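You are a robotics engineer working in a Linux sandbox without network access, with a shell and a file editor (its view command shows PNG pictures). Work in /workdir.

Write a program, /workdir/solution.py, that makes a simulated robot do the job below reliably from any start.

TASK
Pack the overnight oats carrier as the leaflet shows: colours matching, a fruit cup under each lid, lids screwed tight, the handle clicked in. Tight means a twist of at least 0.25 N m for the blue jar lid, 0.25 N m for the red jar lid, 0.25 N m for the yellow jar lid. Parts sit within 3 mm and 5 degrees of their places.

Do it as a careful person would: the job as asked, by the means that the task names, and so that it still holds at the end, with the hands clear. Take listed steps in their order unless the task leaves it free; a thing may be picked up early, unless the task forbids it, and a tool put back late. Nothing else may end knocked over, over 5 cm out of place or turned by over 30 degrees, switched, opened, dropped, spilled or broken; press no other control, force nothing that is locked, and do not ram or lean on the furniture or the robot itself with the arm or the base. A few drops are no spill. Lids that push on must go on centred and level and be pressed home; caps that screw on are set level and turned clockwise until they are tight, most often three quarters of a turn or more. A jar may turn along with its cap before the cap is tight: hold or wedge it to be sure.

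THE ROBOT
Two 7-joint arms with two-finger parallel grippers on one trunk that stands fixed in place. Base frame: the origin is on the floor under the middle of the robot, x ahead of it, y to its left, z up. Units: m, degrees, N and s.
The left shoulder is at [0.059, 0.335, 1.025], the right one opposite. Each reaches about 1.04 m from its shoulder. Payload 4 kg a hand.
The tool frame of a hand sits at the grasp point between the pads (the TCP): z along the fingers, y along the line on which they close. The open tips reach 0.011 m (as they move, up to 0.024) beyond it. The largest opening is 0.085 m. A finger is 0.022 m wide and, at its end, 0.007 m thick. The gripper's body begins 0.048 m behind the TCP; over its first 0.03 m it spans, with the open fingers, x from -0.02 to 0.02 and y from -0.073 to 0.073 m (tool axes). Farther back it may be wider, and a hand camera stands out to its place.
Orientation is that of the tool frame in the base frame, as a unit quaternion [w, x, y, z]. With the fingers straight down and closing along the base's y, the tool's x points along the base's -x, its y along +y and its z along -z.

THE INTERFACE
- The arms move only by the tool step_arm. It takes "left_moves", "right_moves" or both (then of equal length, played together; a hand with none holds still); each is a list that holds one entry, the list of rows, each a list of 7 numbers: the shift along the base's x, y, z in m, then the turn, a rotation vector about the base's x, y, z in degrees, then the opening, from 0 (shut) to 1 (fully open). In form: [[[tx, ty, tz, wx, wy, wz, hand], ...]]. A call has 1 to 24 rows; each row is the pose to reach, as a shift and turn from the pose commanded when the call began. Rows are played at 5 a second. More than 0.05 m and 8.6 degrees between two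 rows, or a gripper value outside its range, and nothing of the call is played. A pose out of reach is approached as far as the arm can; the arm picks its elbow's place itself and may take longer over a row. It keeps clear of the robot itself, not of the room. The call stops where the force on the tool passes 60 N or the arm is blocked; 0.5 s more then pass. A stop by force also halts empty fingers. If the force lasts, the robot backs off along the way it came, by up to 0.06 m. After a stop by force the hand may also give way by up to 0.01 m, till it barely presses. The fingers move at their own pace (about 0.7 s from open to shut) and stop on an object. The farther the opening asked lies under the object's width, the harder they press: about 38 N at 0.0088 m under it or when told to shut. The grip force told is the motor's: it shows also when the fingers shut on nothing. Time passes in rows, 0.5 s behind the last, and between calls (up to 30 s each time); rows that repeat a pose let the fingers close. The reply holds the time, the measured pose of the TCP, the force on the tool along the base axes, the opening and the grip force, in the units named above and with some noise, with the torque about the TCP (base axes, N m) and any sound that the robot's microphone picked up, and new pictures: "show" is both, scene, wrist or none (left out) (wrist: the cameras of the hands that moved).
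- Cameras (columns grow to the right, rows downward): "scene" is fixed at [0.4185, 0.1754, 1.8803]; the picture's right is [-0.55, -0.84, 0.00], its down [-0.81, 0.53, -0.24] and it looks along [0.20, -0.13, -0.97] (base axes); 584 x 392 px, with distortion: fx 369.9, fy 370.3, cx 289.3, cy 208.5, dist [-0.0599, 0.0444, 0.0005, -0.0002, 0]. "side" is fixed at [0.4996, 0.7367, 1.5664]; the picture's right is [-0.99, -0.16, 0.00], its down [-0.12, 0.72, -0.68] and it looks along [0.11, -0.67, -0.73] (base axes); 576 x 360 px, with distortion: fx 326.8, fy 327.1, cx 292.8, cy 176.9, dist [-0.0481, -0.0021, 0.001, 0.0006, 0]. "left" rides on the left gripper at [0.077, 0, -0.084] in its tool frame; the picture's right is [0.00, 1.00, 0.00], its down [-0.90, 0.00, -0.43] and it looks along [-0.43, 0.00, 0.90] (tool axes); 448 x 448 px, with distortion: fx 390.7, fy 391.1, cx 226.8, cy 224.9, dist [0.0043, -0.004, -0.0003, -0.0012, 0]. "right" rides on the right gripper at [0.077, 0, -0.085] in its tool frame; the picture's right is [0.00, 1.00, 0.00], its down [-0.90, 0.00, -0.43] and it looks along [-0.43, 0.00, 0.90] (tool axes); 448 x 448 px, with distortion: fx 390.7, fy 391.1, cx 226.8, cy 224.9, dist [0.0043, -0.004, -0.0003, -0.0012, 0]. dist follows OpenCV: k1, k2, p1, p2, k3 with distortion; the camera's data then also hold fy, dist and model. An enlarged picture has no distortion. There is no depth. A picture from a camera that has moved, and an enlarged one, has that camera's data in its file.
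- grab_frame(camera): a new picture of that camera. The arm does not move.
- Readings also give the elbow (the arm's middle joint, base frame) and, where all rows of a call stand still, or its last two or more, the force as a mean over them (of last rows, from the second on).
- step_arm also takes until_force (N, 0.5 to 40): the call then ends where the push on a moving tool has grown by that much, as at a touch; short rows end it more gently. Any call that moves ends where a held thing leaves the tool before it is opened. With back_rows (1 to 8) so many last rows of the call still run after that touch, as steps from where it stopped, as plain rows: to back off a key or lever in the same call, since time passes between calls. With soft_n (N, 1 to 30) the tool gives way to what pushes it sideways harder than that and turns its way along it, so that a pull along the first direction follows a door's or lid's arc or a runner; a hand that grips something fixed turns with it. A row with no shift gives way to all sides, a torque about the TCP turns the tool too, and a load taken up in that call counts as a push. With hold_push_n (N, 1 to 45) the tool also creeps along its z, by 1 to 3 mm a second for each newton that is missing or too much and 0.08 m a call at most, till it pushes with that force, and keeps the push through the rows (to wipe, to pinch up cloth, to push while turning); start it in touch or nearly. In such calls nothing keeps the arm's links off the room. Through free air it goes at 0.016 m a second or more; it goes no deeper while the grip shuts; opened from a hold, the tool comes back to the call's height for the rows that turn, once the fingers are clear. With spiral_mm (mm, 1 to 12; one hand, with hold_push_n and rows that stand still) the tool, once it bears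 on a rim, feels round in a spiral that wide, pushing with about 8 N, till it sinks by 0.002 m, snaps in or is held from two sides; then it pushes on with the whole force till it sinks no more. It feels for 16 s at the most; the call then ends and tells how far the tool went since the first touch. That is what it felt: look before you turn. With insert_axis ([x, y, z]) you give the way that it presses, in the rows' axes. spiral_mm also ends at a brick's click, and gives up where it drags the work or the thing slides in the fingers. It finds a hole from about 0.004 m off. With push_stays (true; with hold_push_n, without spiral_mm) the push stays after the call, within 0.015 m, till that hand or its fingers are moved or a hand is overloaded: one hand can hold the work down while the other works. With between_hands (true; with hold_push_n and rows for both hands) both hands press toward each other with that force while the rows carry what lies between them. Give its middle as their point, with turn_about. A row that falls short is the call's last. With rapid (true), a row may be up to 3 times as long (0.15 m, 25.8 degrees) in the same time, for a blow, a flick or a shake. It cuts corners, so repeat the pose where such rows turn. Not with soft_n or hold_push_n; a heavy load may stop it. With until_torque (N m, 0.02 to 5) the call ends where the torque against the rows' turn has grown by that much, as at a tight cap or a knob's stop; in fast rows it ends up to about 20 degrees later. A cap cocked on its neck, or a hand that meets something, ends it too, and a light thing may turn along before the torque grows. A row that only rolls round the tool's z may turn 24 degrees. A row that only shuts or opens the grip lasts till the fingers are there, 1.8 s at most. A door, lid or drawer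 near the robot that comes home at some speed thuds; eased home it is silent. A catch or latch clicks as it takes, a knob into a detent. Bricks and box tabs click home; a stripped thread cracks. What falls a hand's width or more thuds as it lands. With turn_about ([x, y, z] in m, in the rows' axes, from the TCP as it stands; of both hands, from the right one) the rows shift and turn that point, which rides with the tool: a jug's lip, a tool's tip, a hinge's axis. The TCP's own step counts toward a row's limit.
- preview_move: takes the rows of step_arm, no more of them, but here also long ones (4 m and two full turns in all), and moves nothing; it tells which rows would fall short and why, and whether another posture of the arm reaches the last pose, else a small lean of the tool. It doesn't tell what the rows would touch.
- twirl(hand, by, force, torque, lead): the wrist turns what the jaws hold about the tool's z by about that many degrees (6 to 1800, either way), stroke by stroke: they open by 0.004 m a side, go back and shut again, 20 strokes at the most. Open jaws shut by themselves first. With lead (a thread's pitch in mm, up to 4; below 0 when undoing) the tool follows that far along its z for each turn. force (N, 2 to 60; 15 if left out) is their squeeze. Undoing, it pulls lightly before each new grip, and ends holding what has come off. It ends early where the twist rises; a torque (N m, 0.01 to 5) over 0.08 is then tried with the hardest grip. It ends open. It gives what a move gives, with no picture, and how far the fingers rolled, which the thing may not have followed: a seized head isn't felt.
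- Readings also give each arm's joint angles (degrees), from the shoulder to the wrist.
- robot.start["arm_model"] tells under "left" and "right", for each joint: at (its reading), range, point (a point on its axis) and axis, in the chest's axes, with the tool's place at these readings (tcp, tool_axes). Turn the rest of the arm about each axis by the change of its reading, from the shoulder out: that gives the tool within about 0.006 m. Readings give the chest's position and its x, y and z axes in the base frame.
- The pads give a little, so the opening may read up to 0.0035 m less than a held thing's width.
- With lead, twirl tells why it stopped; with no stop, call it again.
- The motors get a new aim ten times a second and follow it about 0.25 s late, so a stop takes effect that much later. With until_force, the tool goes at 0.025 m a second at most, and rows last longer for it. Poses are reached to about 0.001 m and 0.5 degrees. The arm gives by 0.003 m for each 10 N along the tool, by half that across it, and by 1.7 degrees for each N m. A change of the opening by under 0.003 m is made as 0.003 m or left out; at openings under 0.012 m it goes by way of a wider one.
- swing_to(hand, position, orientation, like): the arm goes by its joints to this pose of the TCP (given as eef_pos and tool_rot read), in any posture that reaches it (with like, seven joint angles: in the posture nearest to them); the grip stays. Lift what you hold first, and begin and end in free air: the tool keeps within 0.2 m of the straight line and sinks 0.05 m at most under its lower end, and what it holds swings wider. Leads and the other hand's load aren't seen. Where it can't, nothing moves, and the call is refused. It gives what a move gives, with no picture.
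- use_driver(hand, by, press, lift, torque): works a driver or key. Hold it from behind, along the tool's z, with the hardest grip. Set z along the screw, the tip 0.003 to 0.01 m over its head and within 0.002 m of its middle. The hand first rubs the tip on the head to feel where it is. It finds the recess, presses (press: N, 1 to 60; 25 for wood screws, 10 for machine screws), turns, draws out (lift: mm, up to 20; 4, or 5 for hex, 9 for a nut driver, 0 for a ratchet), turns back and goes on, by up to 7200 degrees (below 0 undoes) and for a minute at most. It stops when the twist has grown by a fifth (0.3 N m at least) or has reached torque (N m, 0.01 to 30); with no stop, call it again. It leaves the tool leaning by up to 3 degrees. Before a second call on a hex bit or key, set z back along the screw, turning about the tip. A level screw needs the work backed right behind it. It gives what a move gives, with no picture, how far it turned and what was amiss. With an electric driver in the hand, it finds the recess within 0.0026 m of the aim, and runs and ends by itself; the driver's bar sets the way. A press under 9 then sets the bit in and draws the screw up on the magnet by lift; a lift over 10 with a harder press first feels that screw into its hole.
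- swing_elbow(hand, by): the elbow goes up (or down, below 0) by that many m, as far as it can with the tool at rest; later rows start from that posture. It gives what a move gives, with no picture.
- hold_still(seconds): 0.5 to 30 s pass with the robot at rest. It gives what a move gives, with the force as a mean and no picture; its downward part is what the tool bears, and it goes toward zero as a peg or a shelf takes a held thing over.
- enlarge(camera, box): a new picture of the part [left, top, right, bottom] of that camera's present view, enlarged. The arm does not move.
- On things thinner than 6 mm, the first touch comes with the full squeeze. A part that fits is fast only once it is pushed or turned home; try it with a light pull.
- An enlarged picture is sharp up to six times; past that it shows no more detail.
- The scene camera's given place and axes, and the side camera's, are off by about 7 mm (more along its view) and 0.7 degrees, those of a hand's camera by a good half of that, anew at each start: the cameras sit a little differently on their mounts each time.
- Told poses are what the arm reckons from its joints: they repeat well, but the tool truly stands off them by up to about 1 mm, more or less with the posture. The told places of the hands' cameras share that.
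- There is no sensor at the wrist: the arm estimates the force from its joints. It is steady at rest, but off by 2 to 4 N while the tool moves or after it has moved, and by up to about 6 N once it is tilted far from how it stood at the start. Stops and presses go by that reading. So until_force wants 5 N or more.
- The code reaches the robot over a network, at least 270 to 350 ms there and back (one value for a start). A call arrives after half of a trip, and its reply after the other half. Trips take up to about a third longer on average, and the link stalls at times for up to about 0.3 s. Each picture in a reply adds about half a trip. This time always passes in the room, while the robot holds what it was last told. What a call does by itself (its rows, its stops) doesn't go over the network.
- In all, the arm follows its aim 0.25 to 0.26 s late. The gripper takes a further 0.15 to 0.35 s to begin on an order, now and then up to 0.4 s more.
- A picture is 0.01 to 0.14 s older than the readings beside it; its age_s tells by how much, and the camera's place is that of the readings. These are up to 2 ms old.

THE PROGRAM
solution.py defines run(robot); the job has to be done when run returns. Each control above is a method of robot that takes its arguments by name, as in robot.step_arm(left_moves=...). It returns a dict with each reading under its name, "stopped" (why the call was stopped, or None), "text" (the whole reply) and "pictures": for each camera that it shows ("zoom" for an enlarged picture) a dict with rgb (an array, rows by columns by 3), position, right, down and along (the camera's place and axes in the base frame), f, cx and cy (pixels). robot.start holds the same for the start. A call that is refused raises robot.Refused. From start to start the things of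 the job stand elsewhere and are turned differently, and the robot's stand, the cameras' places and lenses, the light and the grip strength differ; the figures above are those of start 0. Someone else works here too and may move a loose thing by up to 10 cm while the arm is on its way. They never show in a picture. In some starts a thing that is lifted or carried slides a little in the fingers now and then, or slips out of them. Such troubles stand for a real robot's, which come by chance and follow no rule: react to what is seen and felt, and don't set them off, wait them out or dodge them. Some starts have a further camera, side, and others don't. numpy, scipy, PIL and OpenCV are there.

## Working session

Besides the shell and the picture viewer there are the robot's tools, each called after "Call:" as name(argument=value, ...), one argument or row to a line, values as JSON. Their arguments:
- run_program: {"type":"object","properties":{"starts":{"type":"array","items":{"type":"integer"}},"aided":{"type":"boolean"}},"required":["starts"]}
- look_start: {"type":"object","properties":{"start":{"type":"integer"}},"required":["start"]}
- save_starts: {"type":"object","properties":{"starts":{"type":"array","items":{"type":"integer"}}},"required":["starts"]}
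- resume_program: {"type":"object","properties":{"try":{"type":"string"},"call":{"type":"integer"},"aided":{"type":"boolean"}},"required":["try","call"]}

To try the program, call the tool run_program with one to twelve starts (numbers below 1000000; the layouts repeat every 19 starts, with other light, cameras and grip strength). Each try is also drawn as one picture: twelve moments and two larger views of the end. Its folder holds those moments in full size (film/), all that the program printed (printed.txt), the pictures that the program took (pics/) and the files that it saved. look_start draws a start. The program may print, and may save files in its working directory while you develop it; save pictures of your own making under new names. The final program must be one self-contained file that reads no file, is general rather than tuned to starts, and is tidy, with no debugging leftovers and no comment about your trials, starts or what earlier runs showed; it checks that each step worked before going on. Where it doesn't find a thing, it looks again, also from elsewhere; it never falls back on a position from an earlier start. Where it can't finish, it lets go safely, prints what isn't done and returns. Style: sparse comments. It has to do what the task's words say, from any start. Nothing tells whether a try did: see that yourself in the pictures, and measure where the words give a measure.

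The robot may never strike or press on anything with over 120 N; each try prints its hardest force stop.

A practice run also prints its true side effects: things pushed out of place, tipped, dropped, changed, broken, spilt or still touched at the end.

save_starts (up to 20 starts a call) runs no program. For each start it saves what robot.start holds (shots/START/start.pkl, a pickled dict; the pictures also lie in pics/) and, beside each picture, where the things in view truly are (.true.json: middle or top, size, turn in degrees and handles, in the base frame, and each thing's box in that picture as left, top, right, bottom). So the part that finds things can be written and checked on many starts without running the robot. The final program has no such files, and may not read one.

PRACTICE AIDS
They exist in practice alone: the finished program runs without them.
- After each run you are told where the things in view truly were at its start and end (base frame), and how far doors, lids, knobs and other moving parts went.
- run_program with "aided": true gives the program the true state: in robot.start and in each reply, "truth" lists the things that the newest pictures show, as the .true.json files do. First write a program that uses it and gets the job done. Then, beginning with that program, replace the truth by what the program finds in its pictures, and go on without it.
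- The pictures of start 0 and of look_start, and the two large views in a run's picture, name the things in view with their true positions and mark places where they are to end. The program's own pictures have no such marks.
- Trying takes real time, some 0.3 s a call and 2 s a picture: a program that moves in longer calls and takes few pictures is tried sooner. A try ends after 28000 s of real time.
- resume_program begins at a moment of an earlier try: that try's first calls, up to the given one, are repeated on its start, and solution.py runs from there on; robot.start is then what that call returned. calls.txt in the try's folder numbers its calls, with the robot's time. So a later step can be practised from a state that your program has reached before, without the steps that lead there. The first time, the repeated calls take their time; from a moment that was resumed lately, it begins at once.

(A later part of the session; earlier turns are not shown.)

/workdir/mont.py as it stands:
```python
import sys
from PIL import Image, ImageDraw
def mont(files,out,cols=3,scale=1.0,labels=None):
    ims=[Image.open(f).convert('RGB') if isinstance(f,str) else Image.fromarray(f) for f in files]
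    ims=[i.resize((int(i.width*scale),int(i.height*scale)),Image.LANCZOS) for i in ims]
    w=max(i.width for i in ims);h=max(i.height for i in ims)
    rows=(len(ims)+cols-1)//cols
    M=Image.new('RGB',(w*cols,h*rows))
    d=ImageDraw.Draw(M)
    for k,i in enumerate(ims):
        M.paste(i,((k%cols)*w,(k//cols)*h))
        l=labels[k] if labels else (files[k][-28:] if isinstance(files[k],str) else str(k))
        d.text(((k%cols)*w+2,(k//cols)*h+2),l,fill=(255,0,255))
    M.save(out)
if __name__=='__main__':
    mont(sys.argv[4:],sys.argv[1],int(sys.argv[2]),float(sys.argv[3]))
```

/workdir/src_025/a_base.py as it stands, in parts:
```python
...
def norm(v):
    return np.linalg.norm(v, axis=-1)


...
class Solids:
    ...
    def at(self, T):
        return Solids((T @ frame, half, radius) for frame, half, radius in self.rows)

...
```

Call:
run_program(
  starts=[1013,1014,1015,1016,1017,1018,1019,1020,1021,1022,1023,1024],
)

```text
start 1013: the program ran to its end; ended at 1297 s after 508 calls; force stops 0; side effects: none; picture: runs/025_start1013/film.png
truly, at the start (base frame, m): blue oats jar middle [0.778, 0.201, 0.789], turned -170.0 degrees; blueberry cup middle [0.818, 0.293, 0.767], turned -99.0 degrees; blue picnic spoon middle [0.715, -0.25, 0.806], turned -90.0 degrees; red oats jar middle [0.612, 0.4, 0.789], turned -117.0 degrees; raspberry cup middle [0.72, 0.291, 0.767], turned -2.0 degrees; red picnic spoon middle [0.715, -0.305, 0.806], turned -90.0 degrees; yellow oats jar middle [0.675, 0.208, 0.789], turned -122.0 degrees; banana cup middle [0.709, 0.388, 0.767], turned 147.0 degrees; yellow picnic spoon middle [0.715, -0.195, 0.806], turned -90.0 degrees; ice pack middle [0.684, -0.423, 0.783], turned 6.0 degrees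; ice pack middle [0.599, 0.285, 0.783], turned 105.0 degrees; blue jar lid middle [0.582, -0.285, 0.768], turned 150.0 degrees; red jar lid middle [0.625, -0.2, 0.768], turned -90.0 degrees; yellow jar lid middle [0.81, -0.199, 0.768], turned -24.0 degrees; carry handle middle [0.8, 0.0, 0.826], turned -90.0 degrees; jar carrier middle [0.661, 0.0, 0.771], turned -90.0 degrees
truly, at the end (base frame, m): blue oats jar middle [0.642, 0.077, 0.795], turned 89.0 degrees; blueberry cup middle [0.642, 0.078, 0.829], turned 138.0 degrees; blue picnic spoon middle [0.689, 0.077, 0.812], turned -91.0 degrees; red oats jar middle [0.642, 0.0, 0.795], turned -91.0 degrees; raspberry cup middle [0.641, 0.0, 0.829], turned -35.0 degrees; red picnic spoon middle [0.689, -0.001, 0.812], turned -91.0 degrees; yellow oats jar middle [0.641, -0.078, 0.795], turned 179.0 degrees; banana cup middle [0.64, -0.077, 0.829], turned 87.0 degrees; yellow picnic spoon middle [0.688, -0.079, 0.812], turned -91.0 degrees; ice pack middle [0.719, -0.05, 0.789], turned 89.0 degrees; ice pack middle [0.72, 0.047, 0.789], turned 89.0 degrees; blue jar lid middle [0.642, 0.077, 0.83], turned -152.0 degrees; red jar lid middle [0.642, 0.0, 0.83], turned -57.0 degrees; yellow jar lid middle [0.641, -0.078, 0.83], turned -177.0 degrees; carry handle middle [0.666, -0.001, 0.833], turned -91.0 degrees
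yellow jar: the left arm was stopped: stopped in row 5 (left hand): the held thing left the tool; the commanded pose is now the measured one
yellow lid: it could not be lifted
blue spoon: the right arm was stopped: stopped in row 8 (right hand): the held thing left the tool; the commanded pose is now the measured one
The carrier is packed.

start 1014: the program ran to its end; ended at 1213 s after 467 calls; force stops 0; side effects: none; picture: runs/025_start1014/film.png
truly, at the start (base frame, m): blue oats jar middle [0.625, 0.39, 0.789], turned -90.0 degrees; blueberry cup middle [0.787, 0.403, 0.767], turned 152.0 degrees; blue picnic spoon middle [0.715, -0.15, 0.806], turned -90.0 degrees; red oats jar middle [0.583, 0.508, 0.789], turned 162.0 degrees; raspberry cup middle [0.71, 0.38, 0.767], turned -90.0 degrees; red picnic spoon middle [0.715, -0.205, 0.806], turned -90.0 degrees; yellow oats jar middle [0.631, 0.294, 0.789], turned -151.0 degrees; banana cup middle [0.695, 0.453, 0.767], turned -152.0 degrees; yellow picnic spoon middle [0.715, -0.095, 0.806], turned -90.0 degrees; ice pack middle [0.653, -0.27, 0.783], turned 27.0 degrees; ice pack middle [0.8, 0.495, 0.783], turned 93.0 degrees; blue jar lid middle [0.794, -0.273, 0.768], turned 152.0 degrees; red jar lid middle [0.569, -0.092, 0.765], turned 78.0 degrees; yellow jar lid middle [0.625, -0.19, 0.768], turned -90.0 degrees; carry handle middle [0.8, 0.1, 0.826], turned -90.0 degrees; jar carrier middle [0.661, 0.1, 0.771], turned -90.0 degrees
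truly, at the end (base frame, m): blue oats jar middle [0.638, 0.178, 0.795], turned -1.0 degrees; blueberry cup middle [0.637, 0.178, 0.829], turned 26.0 degrees; blue picnic spoon middle [0.685, 0.177, 0.812], turned -90.0 degrees; red oats jar middle [0.637, 0.1, 0.795], turned 179.0 degrees; raspberry cup middle [0.637, 0.099, 0.829], turned 130.0 degrees; red picnic spoon middle [0.685, 0.099, 0.812], turned -90.0 degrees; yellow oats jar middle [0.636, 0.022, 0.795], turned -91.0 degrees; banana cup middle [0.637, 0.022, 0.829], turned 156.0 degrees; yellow picnic spoon middle [0.683, 0.022, 0.812], turned -90.0 degrees; ice pack middle [0.713, 0.052, 0.789], turned -90.0 degrees; ice pack middle [0.715, 0.147, 0.789], turned 90.0 degrees; blue jar lid middle [0.638, 0.178, 0.83], turned -10.0 degrees; red jar lid middle [0.637, 0.1, 0.83], turned -8.0 degrees; yellow jar lid middle [0.636, 0.022, 0.83], turned 49.0 degrees; carry handle middle [0.661, 0.1, 0.833], turned -90.0 degrees
blue cup: it could not be lifted
The carrier is packed.

start 1015: the program ran to its end; ended at 1235 s after 474 calls; force stops 0; side effects: none; picture: runs/025_start1015/film.png
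truly, at the start (base frame, m): blue oats jar middle [0.625, 0.39, 0.789], turned -90.0 degrees; blueberry cup middle [0.819, 0.285, 0.767], turned 60.0 degrees; blue picnic spoon middle [0.715, -0.15, 0.806], turned -90.0 degrees; red oats jar middle [0.588, 0.462, 0.789], turned 178.0 degrees; raspberry cup middle [0.71, 0.38, 0.767], turned -90.0 degrees; red picnic spoon middle [0.715, -0.205, 0.806], turned -90.0 degrees; yellow oats jar middle [0.51, 0.282, 0.765], turned 97.0 degrees; banana cup middle [0.698, 0.487, 0.767], turned -96.0 degrees; yellow picnic spoon middle [0.715, -0.095, 0.806], turned -90.0 degrees; ice pack middle [0.743, -0.328, 0.783], turned -39.0 degrees; ice pack middle [0.808, 0.585, 0.749], turned -26.0 degrees; blue jar lid middle [0.592, -0.268, 0.768], turned -35.0 degrees; red jar lid middle [0.563, -0.174, 0.763], turned 78.0 degrees; yellow jar lid middle [0.78, -0.167, 0.768], turned -23.0 degrees; carry handle middle [0.8, 0.1, 0.826], turned -90.0 degrees; jar carrier middle [0.661, 0.1, 0.771], turned -90.0 degrees
truly, at the end (base frame, m): blue oats jar middle [0.643, 0.178, 0.795], turned -1.0 degrees; blueberry cup middle [0.643, 0.178, 0.829], turned 172.0 degrees; blue picnic spoon middle [0.691, 0.178, 0.812], turned -91.0 degrees; red oats jar middle [0.641, 0.101, 0.795], turned -91.0 degrees; raspberry cup middle [0.641, 0.101, 0.829], turned -166.0 degrees; red picnic spoon middle [0.689, 0.1, 0.812], turned -91.0 degrees; yellow oats jar middle [0.641, 0.023, 0.795], turned -1.0 degrees; banana cup middle [0.641, 0.023, 0.829], turned -147.0 degrees; yellow picnic spoon middle [0.688, 0.021, 0.812], turned -91.0 degrees; ice pack middle [0.718, 0.051, 0.789], turned -91.0 degrees; ice pack middle [0.72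, 0.147, 0.789], turned 89.0 degrees; blue jar lid middle [0.643, 0.178, 0.83], turned 97.0 degrees; red jar lid middle [0.641, 0.101, 0.83], turned -63.0 degrees; yellow jar lid middle [0.641, 0.023, 0.83], turned -107.0 degrees; carry handle middle [0.666, 0.1, 0.833], turned -91.0 degrees
blue jar: it has moved
The carrier is packed.

start 1016: the program ran to its end; ended at 1284 s after 497 calls; force stops 0; side effects: none; picture: runs/025_start1016/film.png
truly, at the start (base frame, m): blue oats jar middle [0.784, 0.437, 0.765], turned -28.0 degrees; blueberry cup middle [0.807, 0.133, 0.767], turned 131.0 degrees; blue picnic spoon middle [0.715, -0.3, 0.806], turned -90.0 degrees; red oats jar middle [0.518, 0.287, 0.765], turned -5.0 degrees; raspberry cup middle [0.665, 0.22, 0.767], turned -138.0 degrees; red picnic spoon middle [0.715, -0.355, 0.806], turned -90.0 degrees; yellow oats jar middle [0.51, 0.149, 0.765], turned -90.0 degrees; banana cup middle [0.71, 0.31, 0.767], turned -90.0 degrees; yellow picnic spoon middle [0.715, -0.245, 0.806], turned -90.0 degrees; ice pack middle [0.652, -0.445, 0.783], turned 92.0 degrees; ice pack middle [0.757, 0.244, 0.783], turned -177.0 degrees; blue jar lid middle [0.583, -0.455, 0.768], turned -54.0 degrees; red jar lid middle [0.641, -0.365, 0.768], turned -83.0 degrees; yellow jar lid middle [0.788, -0.334, 0.768], turned -51.0 degrees; carry handle middle [0.8, -0.05, 0.826], turned -90.0 degrees; jar carrier middle [0.661, -0.05, 0.771], turned -90.0 degrees
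truly, at the end (base frame, m): blue oats jar middle [0.642, 0.031, 0.795], turned 180.0 degrees; blueberry cup middle [0.642, 0.031, 0.829], turned -155.0 degrees; blue picnic spoon middle [0.689, 0.03, 0.812], turned -91.0 degrees; red oats jar middle [0.641, -0.048, 0.795], turned -91.0 degrees; raspberry cup middle [0.642, -0.048, 0.829], turned -55.0 degrees; red picnic spoon middle [0.688, -0.048, 0.812], turned -91.0 degrees; yellow oats jar middle [0.64, -0.125, 0.795], turned 179.0 degrees; banana cup middle [0.64, -0.125, 0.829], turned 126.0 degrees; yellow picnic spoon middle [0.688, -0.126, 0.812], turned -91.0 degrees; ice pack middle [0.718, -0.096, 0.789], turned 90.0 degrees; ice pack middle [0.719, -0.001, 0.789], turned -90.0 degrees; blue jar lid middle [0.642, 0.031, 0.83], turned 166.0 degrees; red jar lid middle [0.641, -0.048, 0.83], turned 54.0 degrees; yellow jar lid middle [0.64, -0.125, 0.83], turned -158.0 degrees; carry handle middle [0.665, -0.048, 0.833], turned -91.0 degrees
yellow lid: the right arm was stopped: stopped in row 11 (right hand): the held thing left the tool; the commanded pose is now the measured one
The carrier is packed.

start 1017: the program ran to its end; ended at 1496 s after 590 calls; force stops 0; side effects: none; picture: runs/025_start1017/film.png
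truly, at the start (base frame, m): blue oats jar middle [0.585, 0.591, 0.765], turned 93.0 degrees; blueberry cup middle [0.626, 0.289, 0.767], turned 146.0 degrees; blue picnic spoon middle [0.715, -0.15, 0.806], turned -90.0 degrees; red oats jar middle [0.702, 0.548, 0.784], turned -45.0 degrees; raspberry cup middle [0.71, 0.38, 0.767], turned -90.0 degrees; red picnic spoon middle [0.715, -0.205, 0.806], turned -90.0 degrees; yellow oats jar middle [0.516, 0.401, 0.765], turned -99.0 degrees; banana cup middle [0.71, 0.46, 0.767], turned -90.0 degrees; yellow picnic spoon middle [0.715, -0.095, 0.806], turned -90.0 degrees; ice pack middle [0.585, -0.101, 0.783], turned 170.0 degrees; ice pack middle [0.65, 0.376, 0.783], turned 81.0 degrees; blue jar lid middle [0.606, -0.343, 0.764], turned 166.0 degrees; red jar lid middle [0.787, -0.244, 0.768], turned 91.0 degrees; yellow jar lid middle [0.772, -0.149, 0.768], turned -13.0 degrees; carry handle middle [0.8, 0.1, 0.826], turned -90.0 degrees
truly, at the end (base frame, m): blue oats jar middle [0.639, 0.178, 0.795], turned -92.0 degrees; blueberry cup middle [0.64, 0.178, 0.829], turned -170.0 degrees; blue picnic spoon middle [0.687, 0.176, 0.812], turned -93.0 degrees; red oats jar middle [0.637, 0.1, 0.795], turned 179.0 degrees; raspberry cup middle [0.637, 0.1, 0.829], turned -142.0 degrees; red picnic spoon middle [0.685, 0.099, 0.812], turned -91.0 degrees; yellow oats jar middle [0.636, 0.022, 0.795], turned -1.0 degrees; banana cup middle [0.637, 0.021, 0.829], turned -136.0 degrees; yellow picnic spoon middle [0.684, 0.021, 0.812], turned -91.0 degrees; ice pack middle [0.715, 0.05, 0.789], turned -91.0 degrees; ice pack middle [0.717, 0.145, 0.789], turned 89.0 degrees; blue jar lid middle [0.639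, 0.178, 0.83], turned 149.0 degrees; red jar lid middle [0.637, 0.1, 0.83], turned -83.0 degrees; yellow jar lid middle [0.636, 0.022, 0.83], turned -104.0 degrees; carry handle middle [0.662, 0.099, 0.833], turned -91.0 degrees
truly, parts that move: cutlery drawer slides from 0 (shut) to 340 (open) mm: 0 at the start, 0 to 0 on the way, 0 at the end
yellow cup: the left arm was stopped: stopped in row 8 (left hand): the held thing left the tool; the commanded pose is now the measured one
yellow cup: it does not go in
yellow cup: it does not go in
The carrier is packed.

start 1018: the program ran to its end; ended at 1193 s after 464 calls; force stops 0; side effects: none; picture: runs/025_start1018/film.png
truly, at the start (base frame, m): blue oats jar middle [0.622, 0.382, 0.789], turned -127.0 degrees; blueberry cup middle [0.701, 0.471, 0.767], turned 85.0 degrees; blue picnic spoon middle [0.715, -0.2, 0.806], turned -90.0 degrees; red oats jar middle [0.625, 0.471, 0.789], turned -140.0 degrees; raspberry cup middle [0.71, 0.33, 0.767], turned -90.0 degrees; red picnic spoon middle [0.715, -0.255, 0.806], turned -90.0 degrees; yellow oats jar middle [0.54, 0.181, 0.765], turned -163.0 degrees; banana cup middle [0.71, 0.41, 0.767], turned -90.0 degrees; yellow picnic spoon middle [0.715, -0.145, 0.806], turned -90.0 degrees; ice pack middle [0.797, -0.138, 0.783], turned 126.0 degrees; ice pack middle [0.814, 0.44, 0.783], turned -12.0 degrees; blue jar lid middle [0.644, -0.351, 0.768], turned -155.0 degrees; red jar lid middle [0.587, -0.215, 0.768], turned 71.0 degrees; yellow jar lid middle [0.733, -0.323, 0.768], turned 174.0 degrees; carry handle middle [0.8, 0.05, 0.826], turned -90.0 degrees; jar carrier middle [0.661, 0.05, 0.771], turned -90.0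 degrees
truly, at the end (base frame, m): blue oats jar middle [0.645, 0.127, 0.795], turned -91.0 degrees; blueberry cup middle [0.645, 0.128, 0.829], turned -101.0 degrees; blue picnic spoon middle [0.692, 0.126, 0.812], turned -92.0 degrees; red oats jar middle [0.643, 0.049, 0.795], turned -91.0 degrees; raspberry cup middle [0.643, 0.048, 0.829], turned 110.0 degrees; red picnic spoon middle [0.691, 0.048, 0.812], turned -91.0 degrees; yellow oats jar middle [0.64, -0.029, 0.795], turned 88.0 degrees; banana cup middle [0.641, -0.029, 0.829], turned 102.0 degrees; yellow picnic spoon middle [0.688, -0.029, 0.812], turned -91.0 degrees; ice pack middle [0.72, -0.001, 0.789], turned 89.0 degrees; ice pack middle [0.722, 0.095, 0.789], turned 89.0 degrees; blue jar lid middle [0.645, 0.127, 0.83], turned 10.0 degrees; red jar lid middle [0.643, 0.049, 0.83], turned -102.0 degrees; yellow jar lid middle [0.64, -0.029, 0.83], turned 20.0 degrees; carry handle middle [0.667, 0.049, 0.833], turned -91.0 degrees
red lid: it has moved
The carrier is packed.

start 1019: the program ran to its end; ended at 1580 s after 671 calls; force stops 0; side effects: none; picture: runs/025_start1019/film.png
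truly, at the start (base frame, m): blue oats jar middle [0.815, 0.382, 0.789], turned -148.0 degrees; blueberry cup middle [0.698, 0.214, 0.767], turned -70.0 degrees; blue picnic spoon middle [0.715, -0.25, 0.806], turned -90.0 degrees; red oats jar middle [0.637, 0.412, 0.789], turned -125.0 degrees; raspberry cup middle [0.694, 0.294, 0.767], turned -2.0 degrees; red picnic spoon middle [0.715, -0.305, 0.806], turned -90.0 degrees; yellow oats jar middle [0.625, 0.2, 0.789], turned -90.0 degrees; banana cup middle [0.71, 0.36, 0.767], turned -90.0 degrees; yellow picnic spoon middle [0.715, -0.195, 0.806], turned -90.0 degrees; ice pack middle [0.658, -0.399, 0.783], turned -130.0 degrees; ice pack middle [0.814, 0.229, 0.783], turned -32.0 degrees; blue jar lid middle [0.584, -0.344, 0.768], turned 6.0 degrees; red jar lid middle [0.608, -0.206, 0.768], turned 131.0 degrees; yellow jar lid middle [0.773, -0.317, 0.768], turned 92.0 degrees; carry handle middle [0.8, 0.0, 0.826], turned -90.0 degrees; jar carrier middle [0.661, 0.0, 0.771], turned -90.0 degrees
truly, at the end (base frame, m): blue oats jar middle [0.644, 0.075, 0.795], turned 89.0 degrees; blueberry cup middle [0.643, 0.075, 0.829], turned -51.0 degrees; blue picnic spoon middle [0.69, 0.076, 0.812], turned -91.0 degrees; red oats jar middle [0.642, -0.002, 0.795], turned -91.0 degrees; raspberry cup middle [0.642, -0.002, 0.829], turned -170.0 degrees; red picnic spoon middle [0.69, -0.003, 0.812], turned -91.0 degrees; yellow oats jar middle [0.641, -0.079, 0.795], turned 180.0 degrees; banana cup middle [0.641, -0.08, 0.829], turned 129.0 degrees; yellow picnic spoon middle [0.687, -0.08, 0.812], turned -91.0 degrees; ice pack middle [0.719, -0.05, 0.789], turned -90.0 degrees; ice pack middle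 [0.721, 0.045, 0.789], turned -91.0 degrees; blue jar lid middle [0.644, 0.075, 0.83], turned 103.0 degrees; red jar lid middle [0.642, -0.002, 0.83], turned -53.0 degrees; yellow jar lid middle [0.641, -0.079, 0.83], turned -117.0 degrees; carry handle middle [0.666, -0.002, 0.833], turned -91.0 degrees
red cup: it does not go in
blue cup: it does not go in
blue cup: it does not go in
left ice pack: the left arm was stopped: stopped in row 10 (left hand): the held thing left the tool; the commanded pose is now the measured one
red spoon: the right arm was stopped: stopped in row 16 (right hand): the held thing left the tool; the commanded pose is now the measured one
The carrier is packed.

start 1020: the program ran to its end; ended at 1180 s after 459 calls; force stops 0; side effects: none; picture: runs/025_start1020/film.png
truly, at the start (base frame, m): blue oats jar middle [0.632, 0.379, 0.789], turned -7.0 degrees; blueberry cup middle [0.801, 0.233, 0.767], turned -54.0 degrees; blue picnic spoon middle [0.715, -0.2, 0.806], turned -90.0 degrees; red oats jar middle [0.609, 0.46, 0.789], turned -85.0 degrees; raspberry cup middle [0.727, 0.322, 0.767], turned -160.0 degrees; red picnic spoon middle [0.715, -0.255, 0.806], turned -90.0 degrees; yellow oats jar middle [0.642, 0.239, 0.789], turned -20.0 degrees; banana cup middle [0.713, 0.4, 0.767], turned 73.0 degrees; yellow picnic spoon middle [0.715, -0.145, 0.806], turned -90.0 degrees; ice pack middle [0.699, -0.397, 0.769], turned -177.0 degrees; ice pack middle [0.813, 0.412, 0.783], turned -54.0 degrees; blue jar lid middle [0.775, -0.326, 0.768], turned 0.0 degrees; red jar lid middle [0.627, -0.216, 0.768], turned -120.0 degrees; yellow jar lid middle [0.784, -0.221, 0.768], turned 4.0 degrees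; carry handle middle [0.8, 0.05, 0.826], turned -90.0 degrees; jar carrier middle [0.661, 0.05, 0.771], turned -90.0 degrees
truly, at the end (base frame, m): blue oats jar middle [0.641, 0.128, 0.795], turned 89.0 degrees; blueberry cup middle [0.641, 0.128, 0.829], turned -100.0 degrees; blue picnic spoon middle [0.69, 0.126, 0.812], turned -91.0 degrees; red oats jar middle [0.64, 0.049, 0.795], turned -1.0 degrees; raspberry cup middle [0.641, 0.049, 0.829], turned 48.0 degrees; red picnic spoon middle [0.689, 0.049, 0.812], turned -90.0 degrees; yellow oats jar middle [0.641, -0.029, 0.795], turned 89.0 degrees; banana cup middle [0.641, -0.029, 0.829], turned -89.0 degrees; yellow picnic spoon middle [0.688, -0.029, 0.812], turned -90.0 degrees; ice pack middle [0.718, 0.0, 0.789], turned -91.0 degrees; ice pack middle [0.72, 0.096, 0.789], turned -91.0 degrees; blue jar lid middle [0.641, 0.128, 0.83], turned -163.0 degrees; red jar lid middle [0.64, 0.049, 0.83], turned 25.0 degrees; yellow jar lid middle [0.641, -0.029, 0.83], turned -75.0 degrees; carry handle middle [0.666, 0.049, 0.833], turned -91.0 degrees
blue jar: it has moved
The carrier is packed.

start 1021: the program ran to its end; ended at 1272 s after 501 calls; force stops 0; side effects: none; picture: runs/025_start1021/film.png
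truly, at the start (base frame, m): blue oats jar middle [0.643, 0.237, 0.789], turned -92.0 degrees; blueberry cup middle [0.731, 0.134, 0.767], turned -135.0 degrees; blue picnic spoon middle [0.715, -0.3, 0.806], turned -90.0 degrees; red oats jar middle [0.509, 0.383, 0.765], turned 172.0 degrees; raspberry cup middle [0.71, 0.23, 0.767], turned -90.0 degrees; red picnic spoon middle [0.715, -0.355, 0.806], turned -90.0 degrees; yellow oats jar middle [0.62, 0.161, 0.789], turned -2.0 degrees; banana cup middle [0.71, 0.31, 0.767], turned -90.0 degrees; yellow picnic spoon middle [0.715, -0.245, 0.806], turned -90.0 degrees; ice pack middle [0.762, -0.343, 0.783], turned 93.0 degrees; ice pack middle [0.868, 0.27, 0.749], turned 133.0 degrees; blue jar lid middle [0.811, -0.436, 0.768], turned 141.0 degrees; red jar lid middle [0.562, -0.34, 0.763], turned -131.0 degrees; yellow jar lid middle [0.834, -0.288, 0.764], turned -169.0 degrees; carry handle middle [0.8, -0.05, 0.826], turned -90.0 degrees; jar carrier middle [0.661, -0.05, 0.771], turned -90.0 degrees
truly, at the end (base frame, m): blue oats jar middle [0.643, 0.029, 0.795], turned -1.0 degrees; blueberry cup middle [0.643, 0.029, 0.829], turned -138.0 degrees; blue picnic spoon middle [0.69, 0.029, 0.812], turned -91.0 degrees; red oats jar middle [0.642, -0.048, 0.795], turned -91.0 degrees; raspberry cup middle [0.642, -0.048, 0.829], turned -134.0 degrees; red picnic spoon middle [0.689, -0.05, 0.812], turned -91.0 degrees; yellow oats jar middle [0.641, -0.126, 0.795], turned -90.0 degrees; banana cup middle [0.641, -0.127, 0.829], turned 126.0 degrees; yellow picnic spoon middle [0.688, -0.127, 0.812], turned -91.0 degrees; ice pack middle [0.719, -0.098, 0.789], turned 90.0 degrees; ice pack middle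 [0.72, -0.002, 0.789], turned -90.0 degrees; blue jar lid middle [0.643, 0.029, 0.83], turned -108.0 degrees; red jar lid middle [0.642, -0.048, 0.83], turned -53.0 degrees; yellow jar lid middle [0.641, -0.126, 0.83], turned 131.0 degrees; carry handle middle [0.666, -0.049, 0.833], turned -91.0 degrees
truly, parts that move: cutlery drawer slides from 0 (shut) to 340 (open) mm: 0 at the start, 0 to 0 on the way, 0 at the end
The carrier is packed.

start 1022: the program ran to its end; ended at 726 s after 328 calls; force stops 0; side effects: none; picture: runs/025_start1022/film.png
truly, at the start (base frame, m): blue oats jar middle [0.625, 0.34, 0.789], turned -90.0 degrees; blueberry cup middle [0.835, 0.286, 0.76], turned 152.0 degrees; blue picnic spoon middle [0.715, -0.2, 0.806], turned -90.0 degrees; red oats jar middle [0.545, 0.528, 0.765], turned 70.0 degrees; raspberry cup middle [0.71, 0.33, 0.767], turned -90.0 degrees; red picnic spoon middle [0.715, -0.255, 0.806], turned -90.0 degrees; yellow oats jar middle [0.599, 0.251, 0.789], turned 43.0 degrees; banana cup middle [0.707, 0.446, 0.767], turned -174.0 degrees; yellow picnic spoon middle [0.715, -0.145, 0.806], turned -90.0 degrees; ice pack middle [0.774, -0.326, 0.783], turned 59.0 degrees; ice pack middle [0.809, 0.414, 0.783], turned -93.0 degrees; blue jar lid middle [0.812, -0.199, 0.768], turned 48.0 degrees; red jar lid middle [0.614, -0.361, 0.768], turned -56.0 degrees; yellow jar lid middle [0.602, -0.24, 0.768], turned 76.0 degrees; carry handle middle [0.8, 0.05, 0.826], turned -90.0 degrees; jar carrier middle [0.661, 0.05, 0.771], turned -90.0 degrees
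truly, at the end (base frame, m): blue oats jar middle [0.625, 0.34, 0.789], turned -90.0 degrees; blueberry cup middle [0.835, 0.286, 0.76], turned 152.0 degrees; blue picnic spoon middle [0.715, -0.2, 0.806], turned -90.0 degrees; red oats jar middle [0.576, 0.626, 0.754], turned -90.0 degrees; raspberry cup middle [0.71, 0.33, 0.767], turned -90.0 degrees; red picnic spoon middle [0.715, -0.255, 0.806], turned -90.0 degrees; yellow oats jar middle [0.636, -0.028, 0.795], turned 90.0 degrees; banana cup middle [0.707, 0.446, 0.767], turned -174.0 degrees; yellow picnic spoon middle [0.715, -0.145, 0.806], turned -90.0 degrees; ice pack middle [0.774, -0.326, 0.783], turned 59.0 degrees; ice pack middle [0.809, 0.414, 0.783], turned -93.0 degrees; blue jar lid middle [0.812, -0.199, 0.768], turned 48.0 degrees; red jar lid middle [0.614, -0.361, 0.768], turned -55.0 degrees; yellow jar lid middle [0.602, -0.24, 0.768], turned 76.0 degrees; carry handle middle [0.8, 0.05, 0.826], turned -90.0 degrees
truly, parts that move: cutlery drawer slides from 0 (shut) to 340 (open) mm: 0 at the start, 0 to 0 on the way, 0 at the end
red jar: the left arm was stopped: stopped in row 7 (left hand): the held thing left the tool; the commanded pose is now the measured one
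red jar: the right arm was stopped: fell short
red jar: it was not found
red jar: the right arm was stopped: fell short
Stopped: the red jar could not be packed
Not done: blue jar, red jar, blue cup, red cup, yellow cup, blue lid, red lid, yellow lid, left ice pack, right ice pack, blue spoon, red spoon, yellow spoon, handle

start 1023: the program ran to its end; ended at 1308 s after 493 calls; force stops 0; side effects: none; picture: runs/025_start1023/film.png
truly, at the start (base frame, m): blue oats jar middle [0.508, 0.305, 0.765], turned 95.0 degrees; blueberry cup middle [0.771, 0.242, 0.767], turned -50.0 degrees; blue picnic spoon middle [0.715, -0.2, 0.806], turned -90.0 degrees; red oats jar middle [0.782, 0.34, 0.789], turned 130.0 degrees; raspberry cup middle [0.71, 0.33, 0.767], turned -90.0 degrees; red picnic spoon middle [0.715, -0.255, 0.806], turned -90.0 degrees; yellow oats jar middle [0.666, 0.251, 0.789], turned 1.0 degrees; banana cup middle [0.71, 0.41, 0.767], turned -90.0 degrees; yellow picnic spoon middle [0.715, -0.145, 0.806], turned -90.0 degrees; ice pack middle [0.595, -0.397, 0.779], turned 103.0 degrees; ice pack middle [0.652, 0.33, 0.783], turned -104.0 degrees; blue jar lid middle [0.631, -0.233, 0.768], turned -48.0 degrees; red jar lid middle [0.778, -0.291, 0.768], turned -109.0 degrees; yellow jar lid middle [0.625, -0.149, 0.768], turned 88.0 degrees; carry handle middle [0.8, 0.05, 0.826], turned -90.0 degrees; jar carrier middle [0.661, 0.05, 0.771], turned -90.0 degrees
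truly, at the end (base frame, m): blue oats jar middle [0.646, 0.126, 0.795], turned 89.0 degrees; blueberry cup middle [0.647, 0.126, 0.829], turned 60.0 degrees; blue picnic spoon middle [0.693, 0.125, 0.812], turned -91.0 degrees; red oats jar middle [0.645, 0.049, 0.795], turned -1.0 degrees; raspberry cup middle [0.645, 0.048, 0.829], turned -73.0 degrees; red picnic spoon middle [0.692, 0.048, 0.812], turned -91.0 degrees; yellow oats jar middle [0.643, -0.03, 0.795], turned 89.0 degrees; banana cup middle [0.643, -0.03, 0.829], turned 104.0 degrees; yellow picnic spoon middle [0.69, -0.03, 0.812], turned -91.0 degrees; ice pack middle [0.721, -0.001, 0.789], turned 89.0 degrees; ice pack middle [0.723, 0.095, 0.789], turned -91.0 degrees; blue jar lid middle [0.646, 0.126, 0.83], turned 79.0 degrees; red jar lid middle [0.645, 0.049, 0.83], turned 74.0 degrees; yellow jar lid middle [0.643, -0.03, 0.83], turned -61.0 degrees; carry handle middle [0.669, 0.048, 0.833], turned -91.0 degrees
blue jar: it has slid in the fingers
blue jar: it has slid in the fingers
red spoon: the right arm was stopped: stopped in row 8 (right hand): the held thing left the tool; the commanded pose is now the measured one
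The carrier is packed.

start 1024: the program ran to its end; ended at 1232 s after 477 calls; force stops 0; side effects: none; picture: runs/025_start1024/film.png
truly, at the start (base frame, m): blue oats jar middle [0.707, 0.49, 0.765], turned 114.0 degrees; blueberry cup middle [0.746, 0.19, 0.767], turned 8.0 degrees; blue picnic spoon middle [0.715, -0.25, 0.806], turned -90.0 degrees; red oats jar middle [0.603, 0.297, 0.789], turned -41.0 degrees; raspberry cup middle [0.71, 0.28, 0.767], turned -90.0 degrees; red picnic spoon middle [0.715, -0.305, 0.806], turned -90.0 degrees; yellow oats jar middle [0.63, 0.191, 0.789], turned -80.0 degrees; banana cup middle [0.71, 0.36, 0.767], turned -90.0 degrees; yellow picnic spoon middle [0.715, -0.195, 0.806], turned -90.0 degrees; ice pack middle [0.732, -0.364, 0.783], turned 135.0 degrees; ice pack middle [0.809, 0.318, 0.783], turned -105.0 degrees; blue jar lid middle [0.61, -0.447, 0.763], turned -169.0 degrees; red jar lid middle [0.781, -0.257, 0.768], turned 134.0 degrees; yellow jar lid middle [0.594, -0.28, 0.768], turned 60.0 degrees; carry handle middle [0.8, 0.0, 0.826], turned -90.0 degrees; jar carrier middle [0.661, 0.0, 0.771], turned -90.0 degrees
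truly, at the end (base frame, m): blue oats jar middle [0.637, 0.078, 0.795], turned -91.0 degrees; blueberry cup middle [0.636, 0.079, 0.829], turned -121.0 degrees; blue picnic spoon middle [0.685, 0.078, 0.812], turned -91.0 degrees; red oats jar middle [0.635, 0.001, 0.795], turned -1.0 degrees; raspberry cup middle [0.635, 0.001, 0.829], turned -126.0 degrees; red picnic spoon middle [0.684, 0.0, 0.812], turned -91.0 degrees; yellow oats jar middle [0.636, -0.077, 0.795], turned -1.0 degrees; banana cup middle [0.636, -0.077, 0.829], turned -149.0 degrees; yellow picnic spoon middle [0.682, -0.077, 0.812], turned -91.0 degrees; ice pack middle [0.713, -0.048, 0.789], turned 89.0 degrees; ice pack middle [0.715, 0.047, 0.789], turned -91.0 degrees; blue jar lid middle [0.637, 0.078, 0.83], turned 76.0 degrees; red jar lid middle [0.635, 0.001, 0.83], turned 53.0 degrees; yellow jar lid middle [0.636, -0.077, 0.83], turned 108.0 degrees; carry handle middle [0.66, 0.001, 0.833], turned -91.0 degrees
blue jar: it has moved
The carrier is packed.
```

```bash
cd /workdir && cmp solution.py final_025.py && ls runs/025_start1022 runs/025_start1022/film; cat runs/025_start1022/printed.txt; sed -n '55,110p' runs/025_start1022/calls.txt | tr '\n' ';' | cut -c1-1800; ls runs/025_start1022/pics | wc -l
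```

```text
runs/025_start1022:
calls.txt
film
film.png
pics
printed.txt
solution.py

runs/025_start1022/film:
00_0s.png
01_29s.png
02_56s.png
03_80s.png
04_140s.png
05_175s.png
06_236s.png
07_298s.png
08_374s.png
09_474s.png
10_594s.png
11_726s.png
red jar: the left arm was stopped: stopped in row 7 (left hand): the held thing left the tool; the commanded pose is now the measured one
red jar: the right arm was stopped: fell short
red jar: it was not found
red jar: the right arm was stopped: fell short
Stopped: the red jar could not be packed
Not done: blue jar, red jar, blue cup, red cup, yellow cup, blue lid, red lid, yellow lid, left ice pack, right ice pack, blue spoon, red spoon, yellow spoon, handle
55 145.4 s step_arm;56 147.7 s step_arm;57 148.1 s enlarge;58 154.3 s step_arm;59 156.2 s step_arm;60 156.6 s enlarge;61 157.9 s step_arm;62 158.3 s enlarge;63 161.9 s step_arm;64 165.3 s step_arm;65 167.8 s step_arm;66 169.7 s step_arm;67 170.0 s enlarge;68 175.1 s step_arm;69 175.4 s enlarge;70 180.1 s step_arm;71 184.3 s step_arm;72 184.6 s enlarge;73 189.9 s step_arm;74 194.8 s step_arm;75 195.1 s enlarge;76 199.1 s step_arm;77 200.9 s step_arm;78 205.3 s step_arm;79 205.6 s enlarge;80 211.4 s step_arm;81 213.0 s step_arm;82 214.8 s step_arm;83 217.7 s step_arm;84 218.2 s enlarge;85 220.6 s step_arm;86 221.0 s enlarge;87 224.4 s step_arm;88 224.7 s enlarge;89 235.9 s step_arm;90 236.2 s enlarge;91 238.3 s step_arm;92 238.7 s enlarge;93 241.0 s step_arm;94 241.3 s enlarge;95 253.1 s step_arm;96 253.4 s enlarge;97 256.2 s step_arm;98 256.5 s enlarge;99 258.8 s step_arm;100 259.2 s enlarge;101 261.4 s step_arm;102 261.7 s enlarge;103 266.3 s step_arm;104 266.6 s enlarge;105 268.6 s step_arm;106 268.9 s enlarge;107 273.0 s step_arm;108 277.0 s step_arm;109 277.3 s enlarge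;110 280.1 s step_arm;
294
```

View /workdir/runs/025_start1022/film.png

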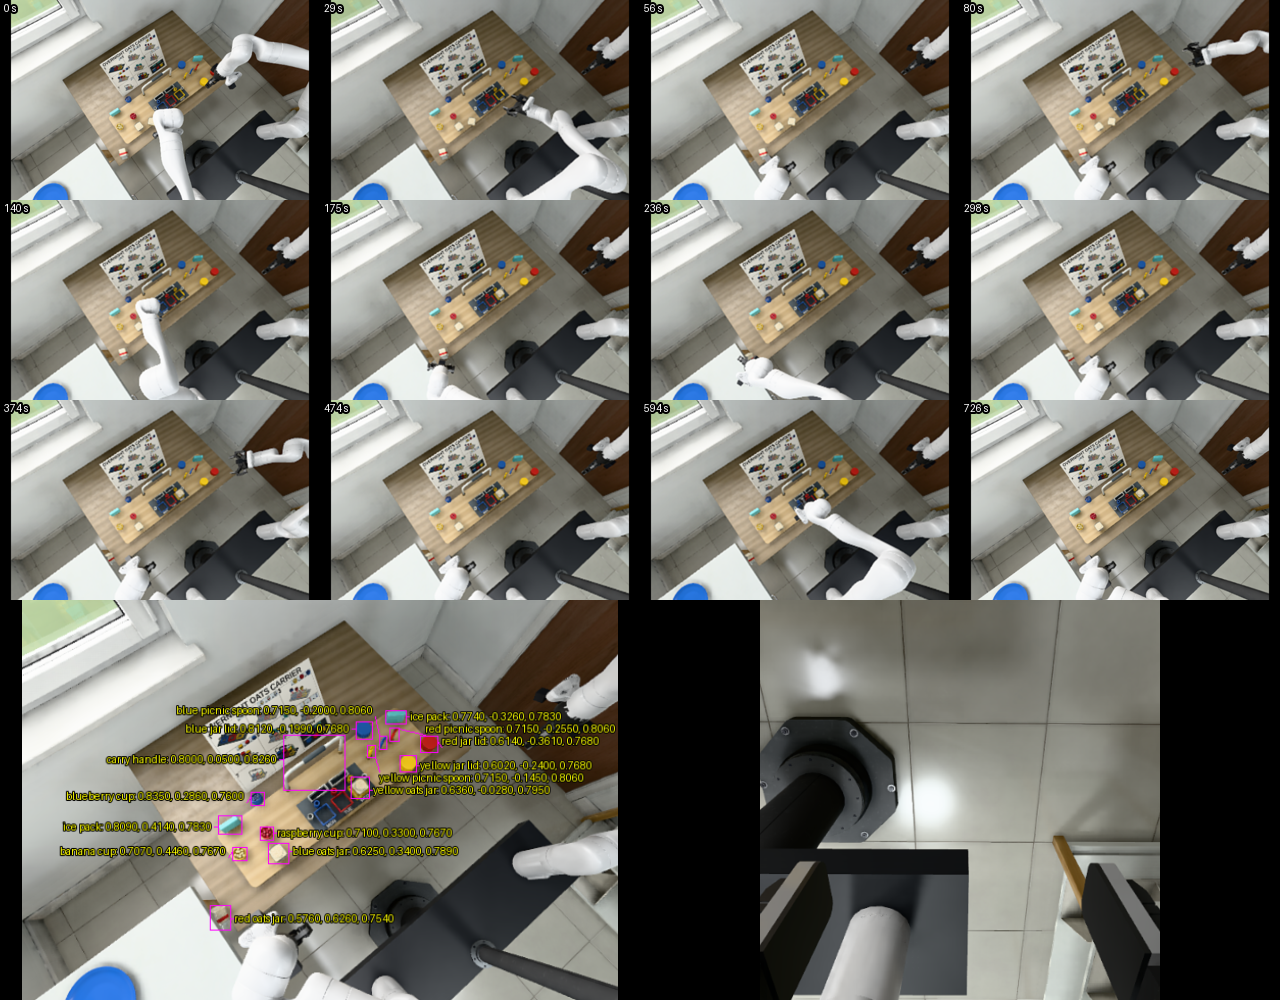

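```bash
cd /workdir && ls runs/025_start1022/pics/*png | sed -n '22,48p' | xargs -n1 basename | tr '\n' ' '; python3 mont.py v/a.png 4 0.62 $(ls runs/025_start1022/pics/*png | sed -n '25,40p')
```

```text
051_zoom.png 053_zoom.png 056_zoom.png 058_zoom.png 062_zoom.png 066_zoom.png 069_zoom.png 074_zoom.png 078_zoom.png 080_zoom.png 086_zoom.png 089_zoom.png 092_zoom.png 097_zoom.png 102_zoom.png 108_zoom.png 110_zoom.png 112_zoom.png 115_zoom.png 117_zoom.png 119_zoom.png 122_zoom.png 124_zoom.png 126_zoom.png 128_zoom.png 130_zoom.png 133_zoom.png 
```

View /workdir/v/a.png

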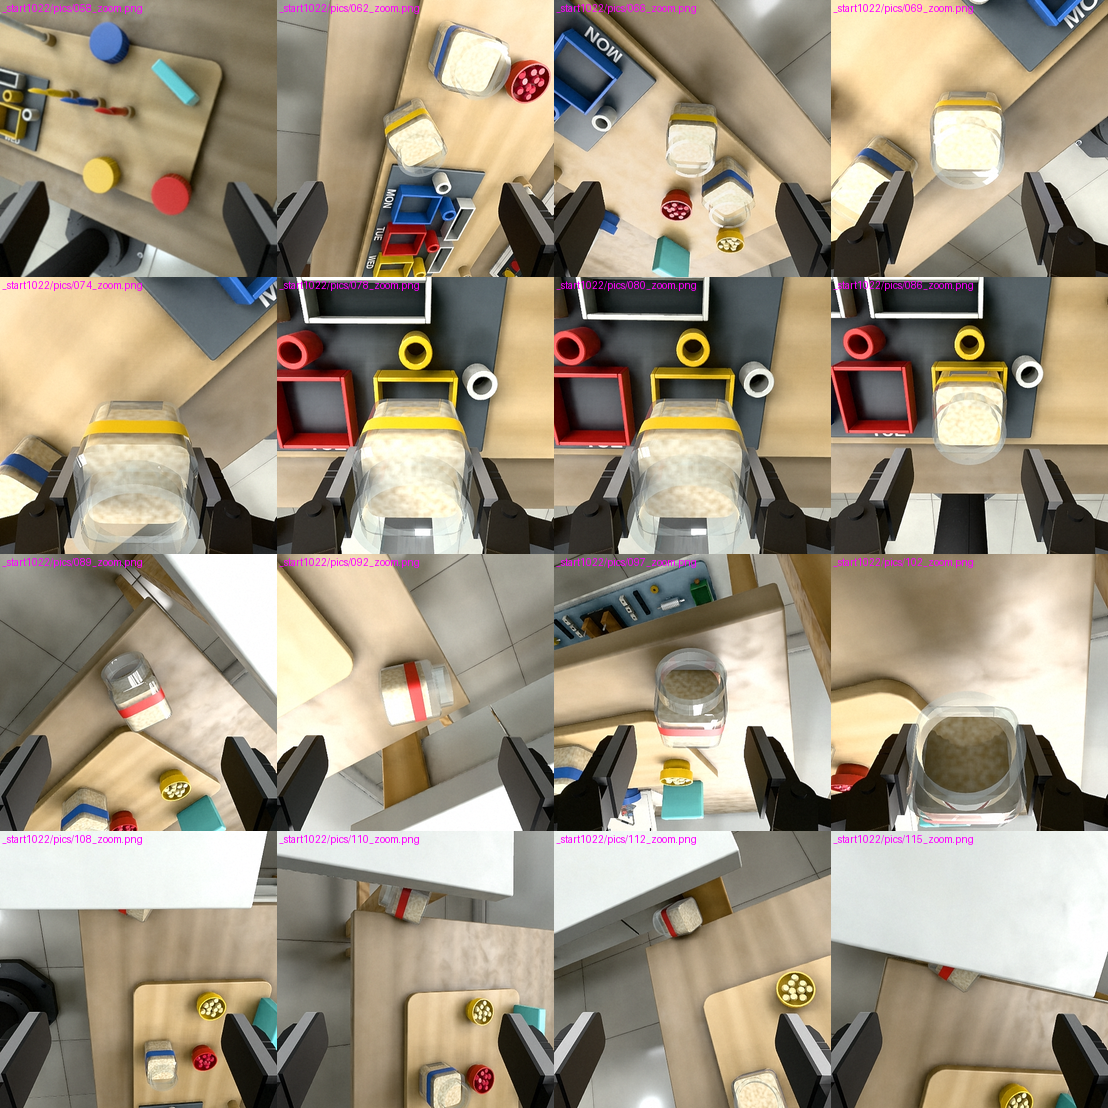

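```bash
cd /workdir && cat > t52.py <<'EOF'
import numpy as np
# true end poses (mm): jars b,r,y (x,y,yaw); cups b,r,y; spoons b,r,y (x,y,yaw); packs right,left (x,y,yaw); handle
R={1013:([(642,77,89),(642,0,-91),(641,-78,179)],[(642,78),(641,0),(640,-77)],[(689,77,-91),(689,-1,-91),(688,-79,-91)],[(719,-50,89),(720,47,89)],(666,-1,-91)),
1014:([(638,178,-1),(637,100,179),(636,22,-91)],[(637,178),(637,99),(637,22)],[(685,177,-90),(685,99,-90),(683,22,-90)],[(713,52,-90),(715,147,90)],(661,100,-90)),
1015:([(643,178,-1),(641,101,-91),(641,23,-1)],[(643,178),(641,101),(641,23)],[(691,178,-91),(689,100,-91),(688,21,-91)],[(718,51,-91),(720,147,89)],(666,100,-91)),
1016:([(642,31,180),(641,-48,-91),(640,-125,179)],[(642,31),(642,-48),(640,-125)],[(689,30,-91),(688,-48,-91),(688,-126,-91)],[(718,-96,90),(719,-1,-90)],(665,-48,-91)),
1017:([(639,178,-92),(637,100,179),(636,22,-1)],[(640,178),(637,100),(637,21)],[(687,176,-93),(685,99,-91),(684,21,-91)],[(715,50,-91),(717,145,89)],(662,99,-91)),
1018:([(645,127,-91),(643,49,-91),(640,-29,88)],[(645,128),(643,48),(641,-29)],[(692,126,-92),(691,48,-91),(688,-29,-91)],[(720,-1,89),(722,95,89)],(667,49,-91)),
1019:([(644,75,89),(642,-2,-91),(641,-79,180)],[(643,75),(642,-2),(641,-80)],[(690,76,-91),(690,-3,-91),(687,-80,-91)],[(719,-50,-90),(721,45,-91)],(666,-2,-91)),
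1020:([(641,128,89),(640,49,-1),(641,-29,89)],[(641,128),(641,49),(641,-29)],[(690,126,-91),(689,49,-90),(688,-29,-90)],[(718,0,-91),(720,96,-91)],(666,49,-91)),
1021:([(643,29,-1),(642,-48,-91),(641,-126,-90)],[(643,29),(642,-48),(641,-127)],[(690,29,-91),(689,-50,-91),(688,-127,-91)],[(719,-98,90),(720,-2,-90)],(666,-49,-91)),
1023:([(646,126,89),(645,49,-1),(643,-30,89)],[(647,126),(645,48),(643,-30)],[(693,125,-91),(692,48,-91),(690,-30,-91)],[(721,-1,89),(723,95,-91)],(669,48,-91)),
1024:([(637,78,-91),(635,1,-1),(636,-77,-1)],[(636,79),(635,1),(636,-77)],[(685,78,-91),(684,0,-91),(682,-77,-91)],[(713,-48,89),(715,47,-91)],(660,1,-91))}
for s,(J,C,S,P,H) in R.items():
    a=np.radians(H[2]+90); M=np.array([[np.cos(a),-np.sin(a)],[np.sin(a),np.cos(a)]]); at=lambda x,y:np.array(H[:2])+M@(x,y)
    d=[np.linalg.norm(at(x,y)-p[:2]) for L,x,ys in ((J,-24,(78,0,-78)),(C,-24,(78,0,-78)),(S,23,(78,0,-78)),(P,53,(-48,48))) for p,y in zip(L,ys)]
    t=[abs((p[2]-H[2]+k/2)%k-k/2) for L,k in ((J,90),(S,360),(P,180)) for p in L]
    print(s,'worst offset %.1f mm, worst turn %d deg'%(max(d),max(t)))
EOF
python3 t52.py; python3 mont.py v/b.png 4 0.55 $(for s in 1013 1014 1015 1016 1017 1018 1019 1020 1021 1023 1024; do ls runs/025_start$s/pics/*png | sort -t/ -k4 -n | tail -1; done)
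```

```text
1013 worst offset 1.7 mm, worst turn 0 deg
1014 worst offset 1.4 mm, worst turn 1 deg
1015 worst offset 1.2 mm, worst turn 0 deg
1016 worst offset 1.4 mm, worst turn 1 deg
1017 worst offset 1.6 mm, worst turn 2 deg
1018 worst offset 1.7 mm, worst turn 1 deg
1019 worst offset 1.5 mm, worst turn 1 deg
1020 worst offset 2.4 mm, worst turn 1 deg
1021 worst offset 0.8 mm, worst turn 1 deg
1023 worst offset 0.8 mm, worst turn 0 deg
1024 worst offset 1.6 mm, worst turn 0 deg
```

View /workdir/v/b.png

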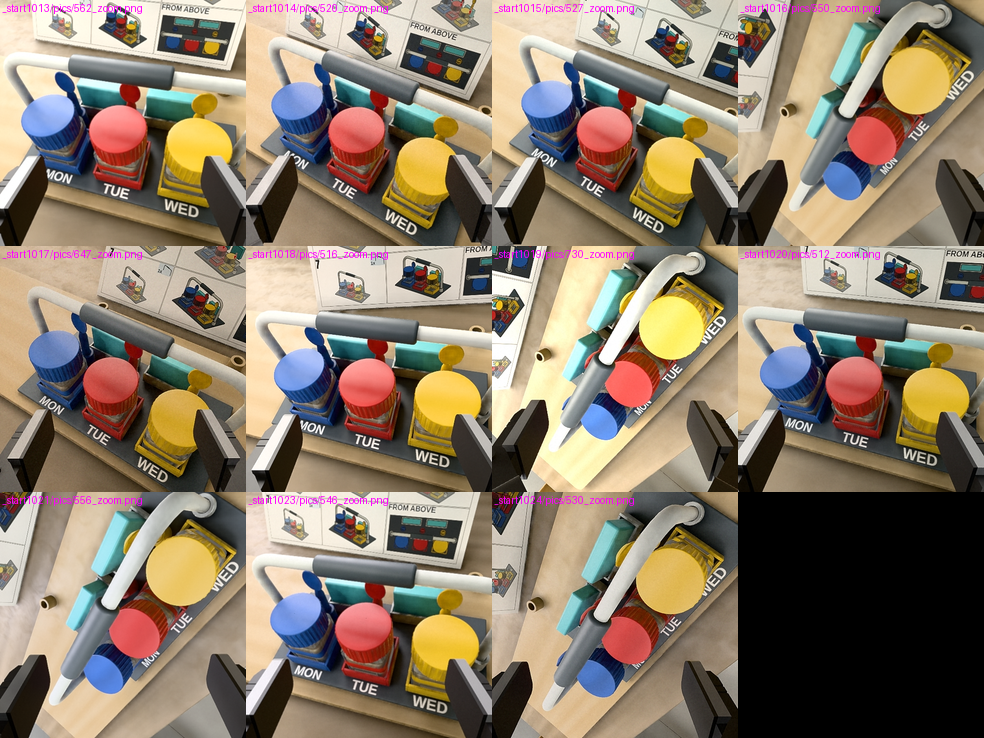

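```bash
cd /workdir && for s in 1019 1017; do python3 - $s <<'EOF'
import sys,re
L=[l.split() for l in open(f'runs/025_start{sys.argv[1]}/calls.txt') if l[0].isdigit()]
k=0; run=0
for l in L:
    if l[3]=='enlarge':
        if run>12: print(sys.argv[1],'picture',k,'call',l[0],'t',l[1],'after',run,'moves')
        k+=1; run=0
    else: run+=1
EOF
done; head -3 runs/025_start1019/calls.txt
```

```text
1019 picture 53 call 163 t 390.3 after 13 moves
1019 picture 64 call 208 t 481.9 after 15 moves
1019 picture 76 call 256 t 579.9 after 15 moves
1019 picture 80 call 280 t 626.9 after 15 moves
1019 picture 99 call 357 t 822.8 after 17 moves
1019 picture 112 call 413 t 968.0 after 17 moves
1019 picture 122 call 459 t 1093.2 after 17 moves
1017 picture 69 call 218 t 544.8 after 15 moves
1017 picture 73 call 242 t 592.8 after 15 moves
1017 picture 103 call 356 t 888.7 after 17 moves
1017 picture 113 call 404 t 1027.2 after 17 moves
1017 picture 123 call 451 t 1163.2 after 16 moves
1 8.1 s swing_to
2 17.1 s swing_to
3 20.7 s step_arm
```

```bash
cd /workdir && python3 mont.py v/a.png 5 0.56 $(ls runs/025_start1019/pics/*png | sed -n '59,66p;73,84p'); python3 mont.py v/b.png 5 0.56 $(ls runs/025_start1017/pics/*png | sed -n '63,82p')
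```

```text
(no output)
```

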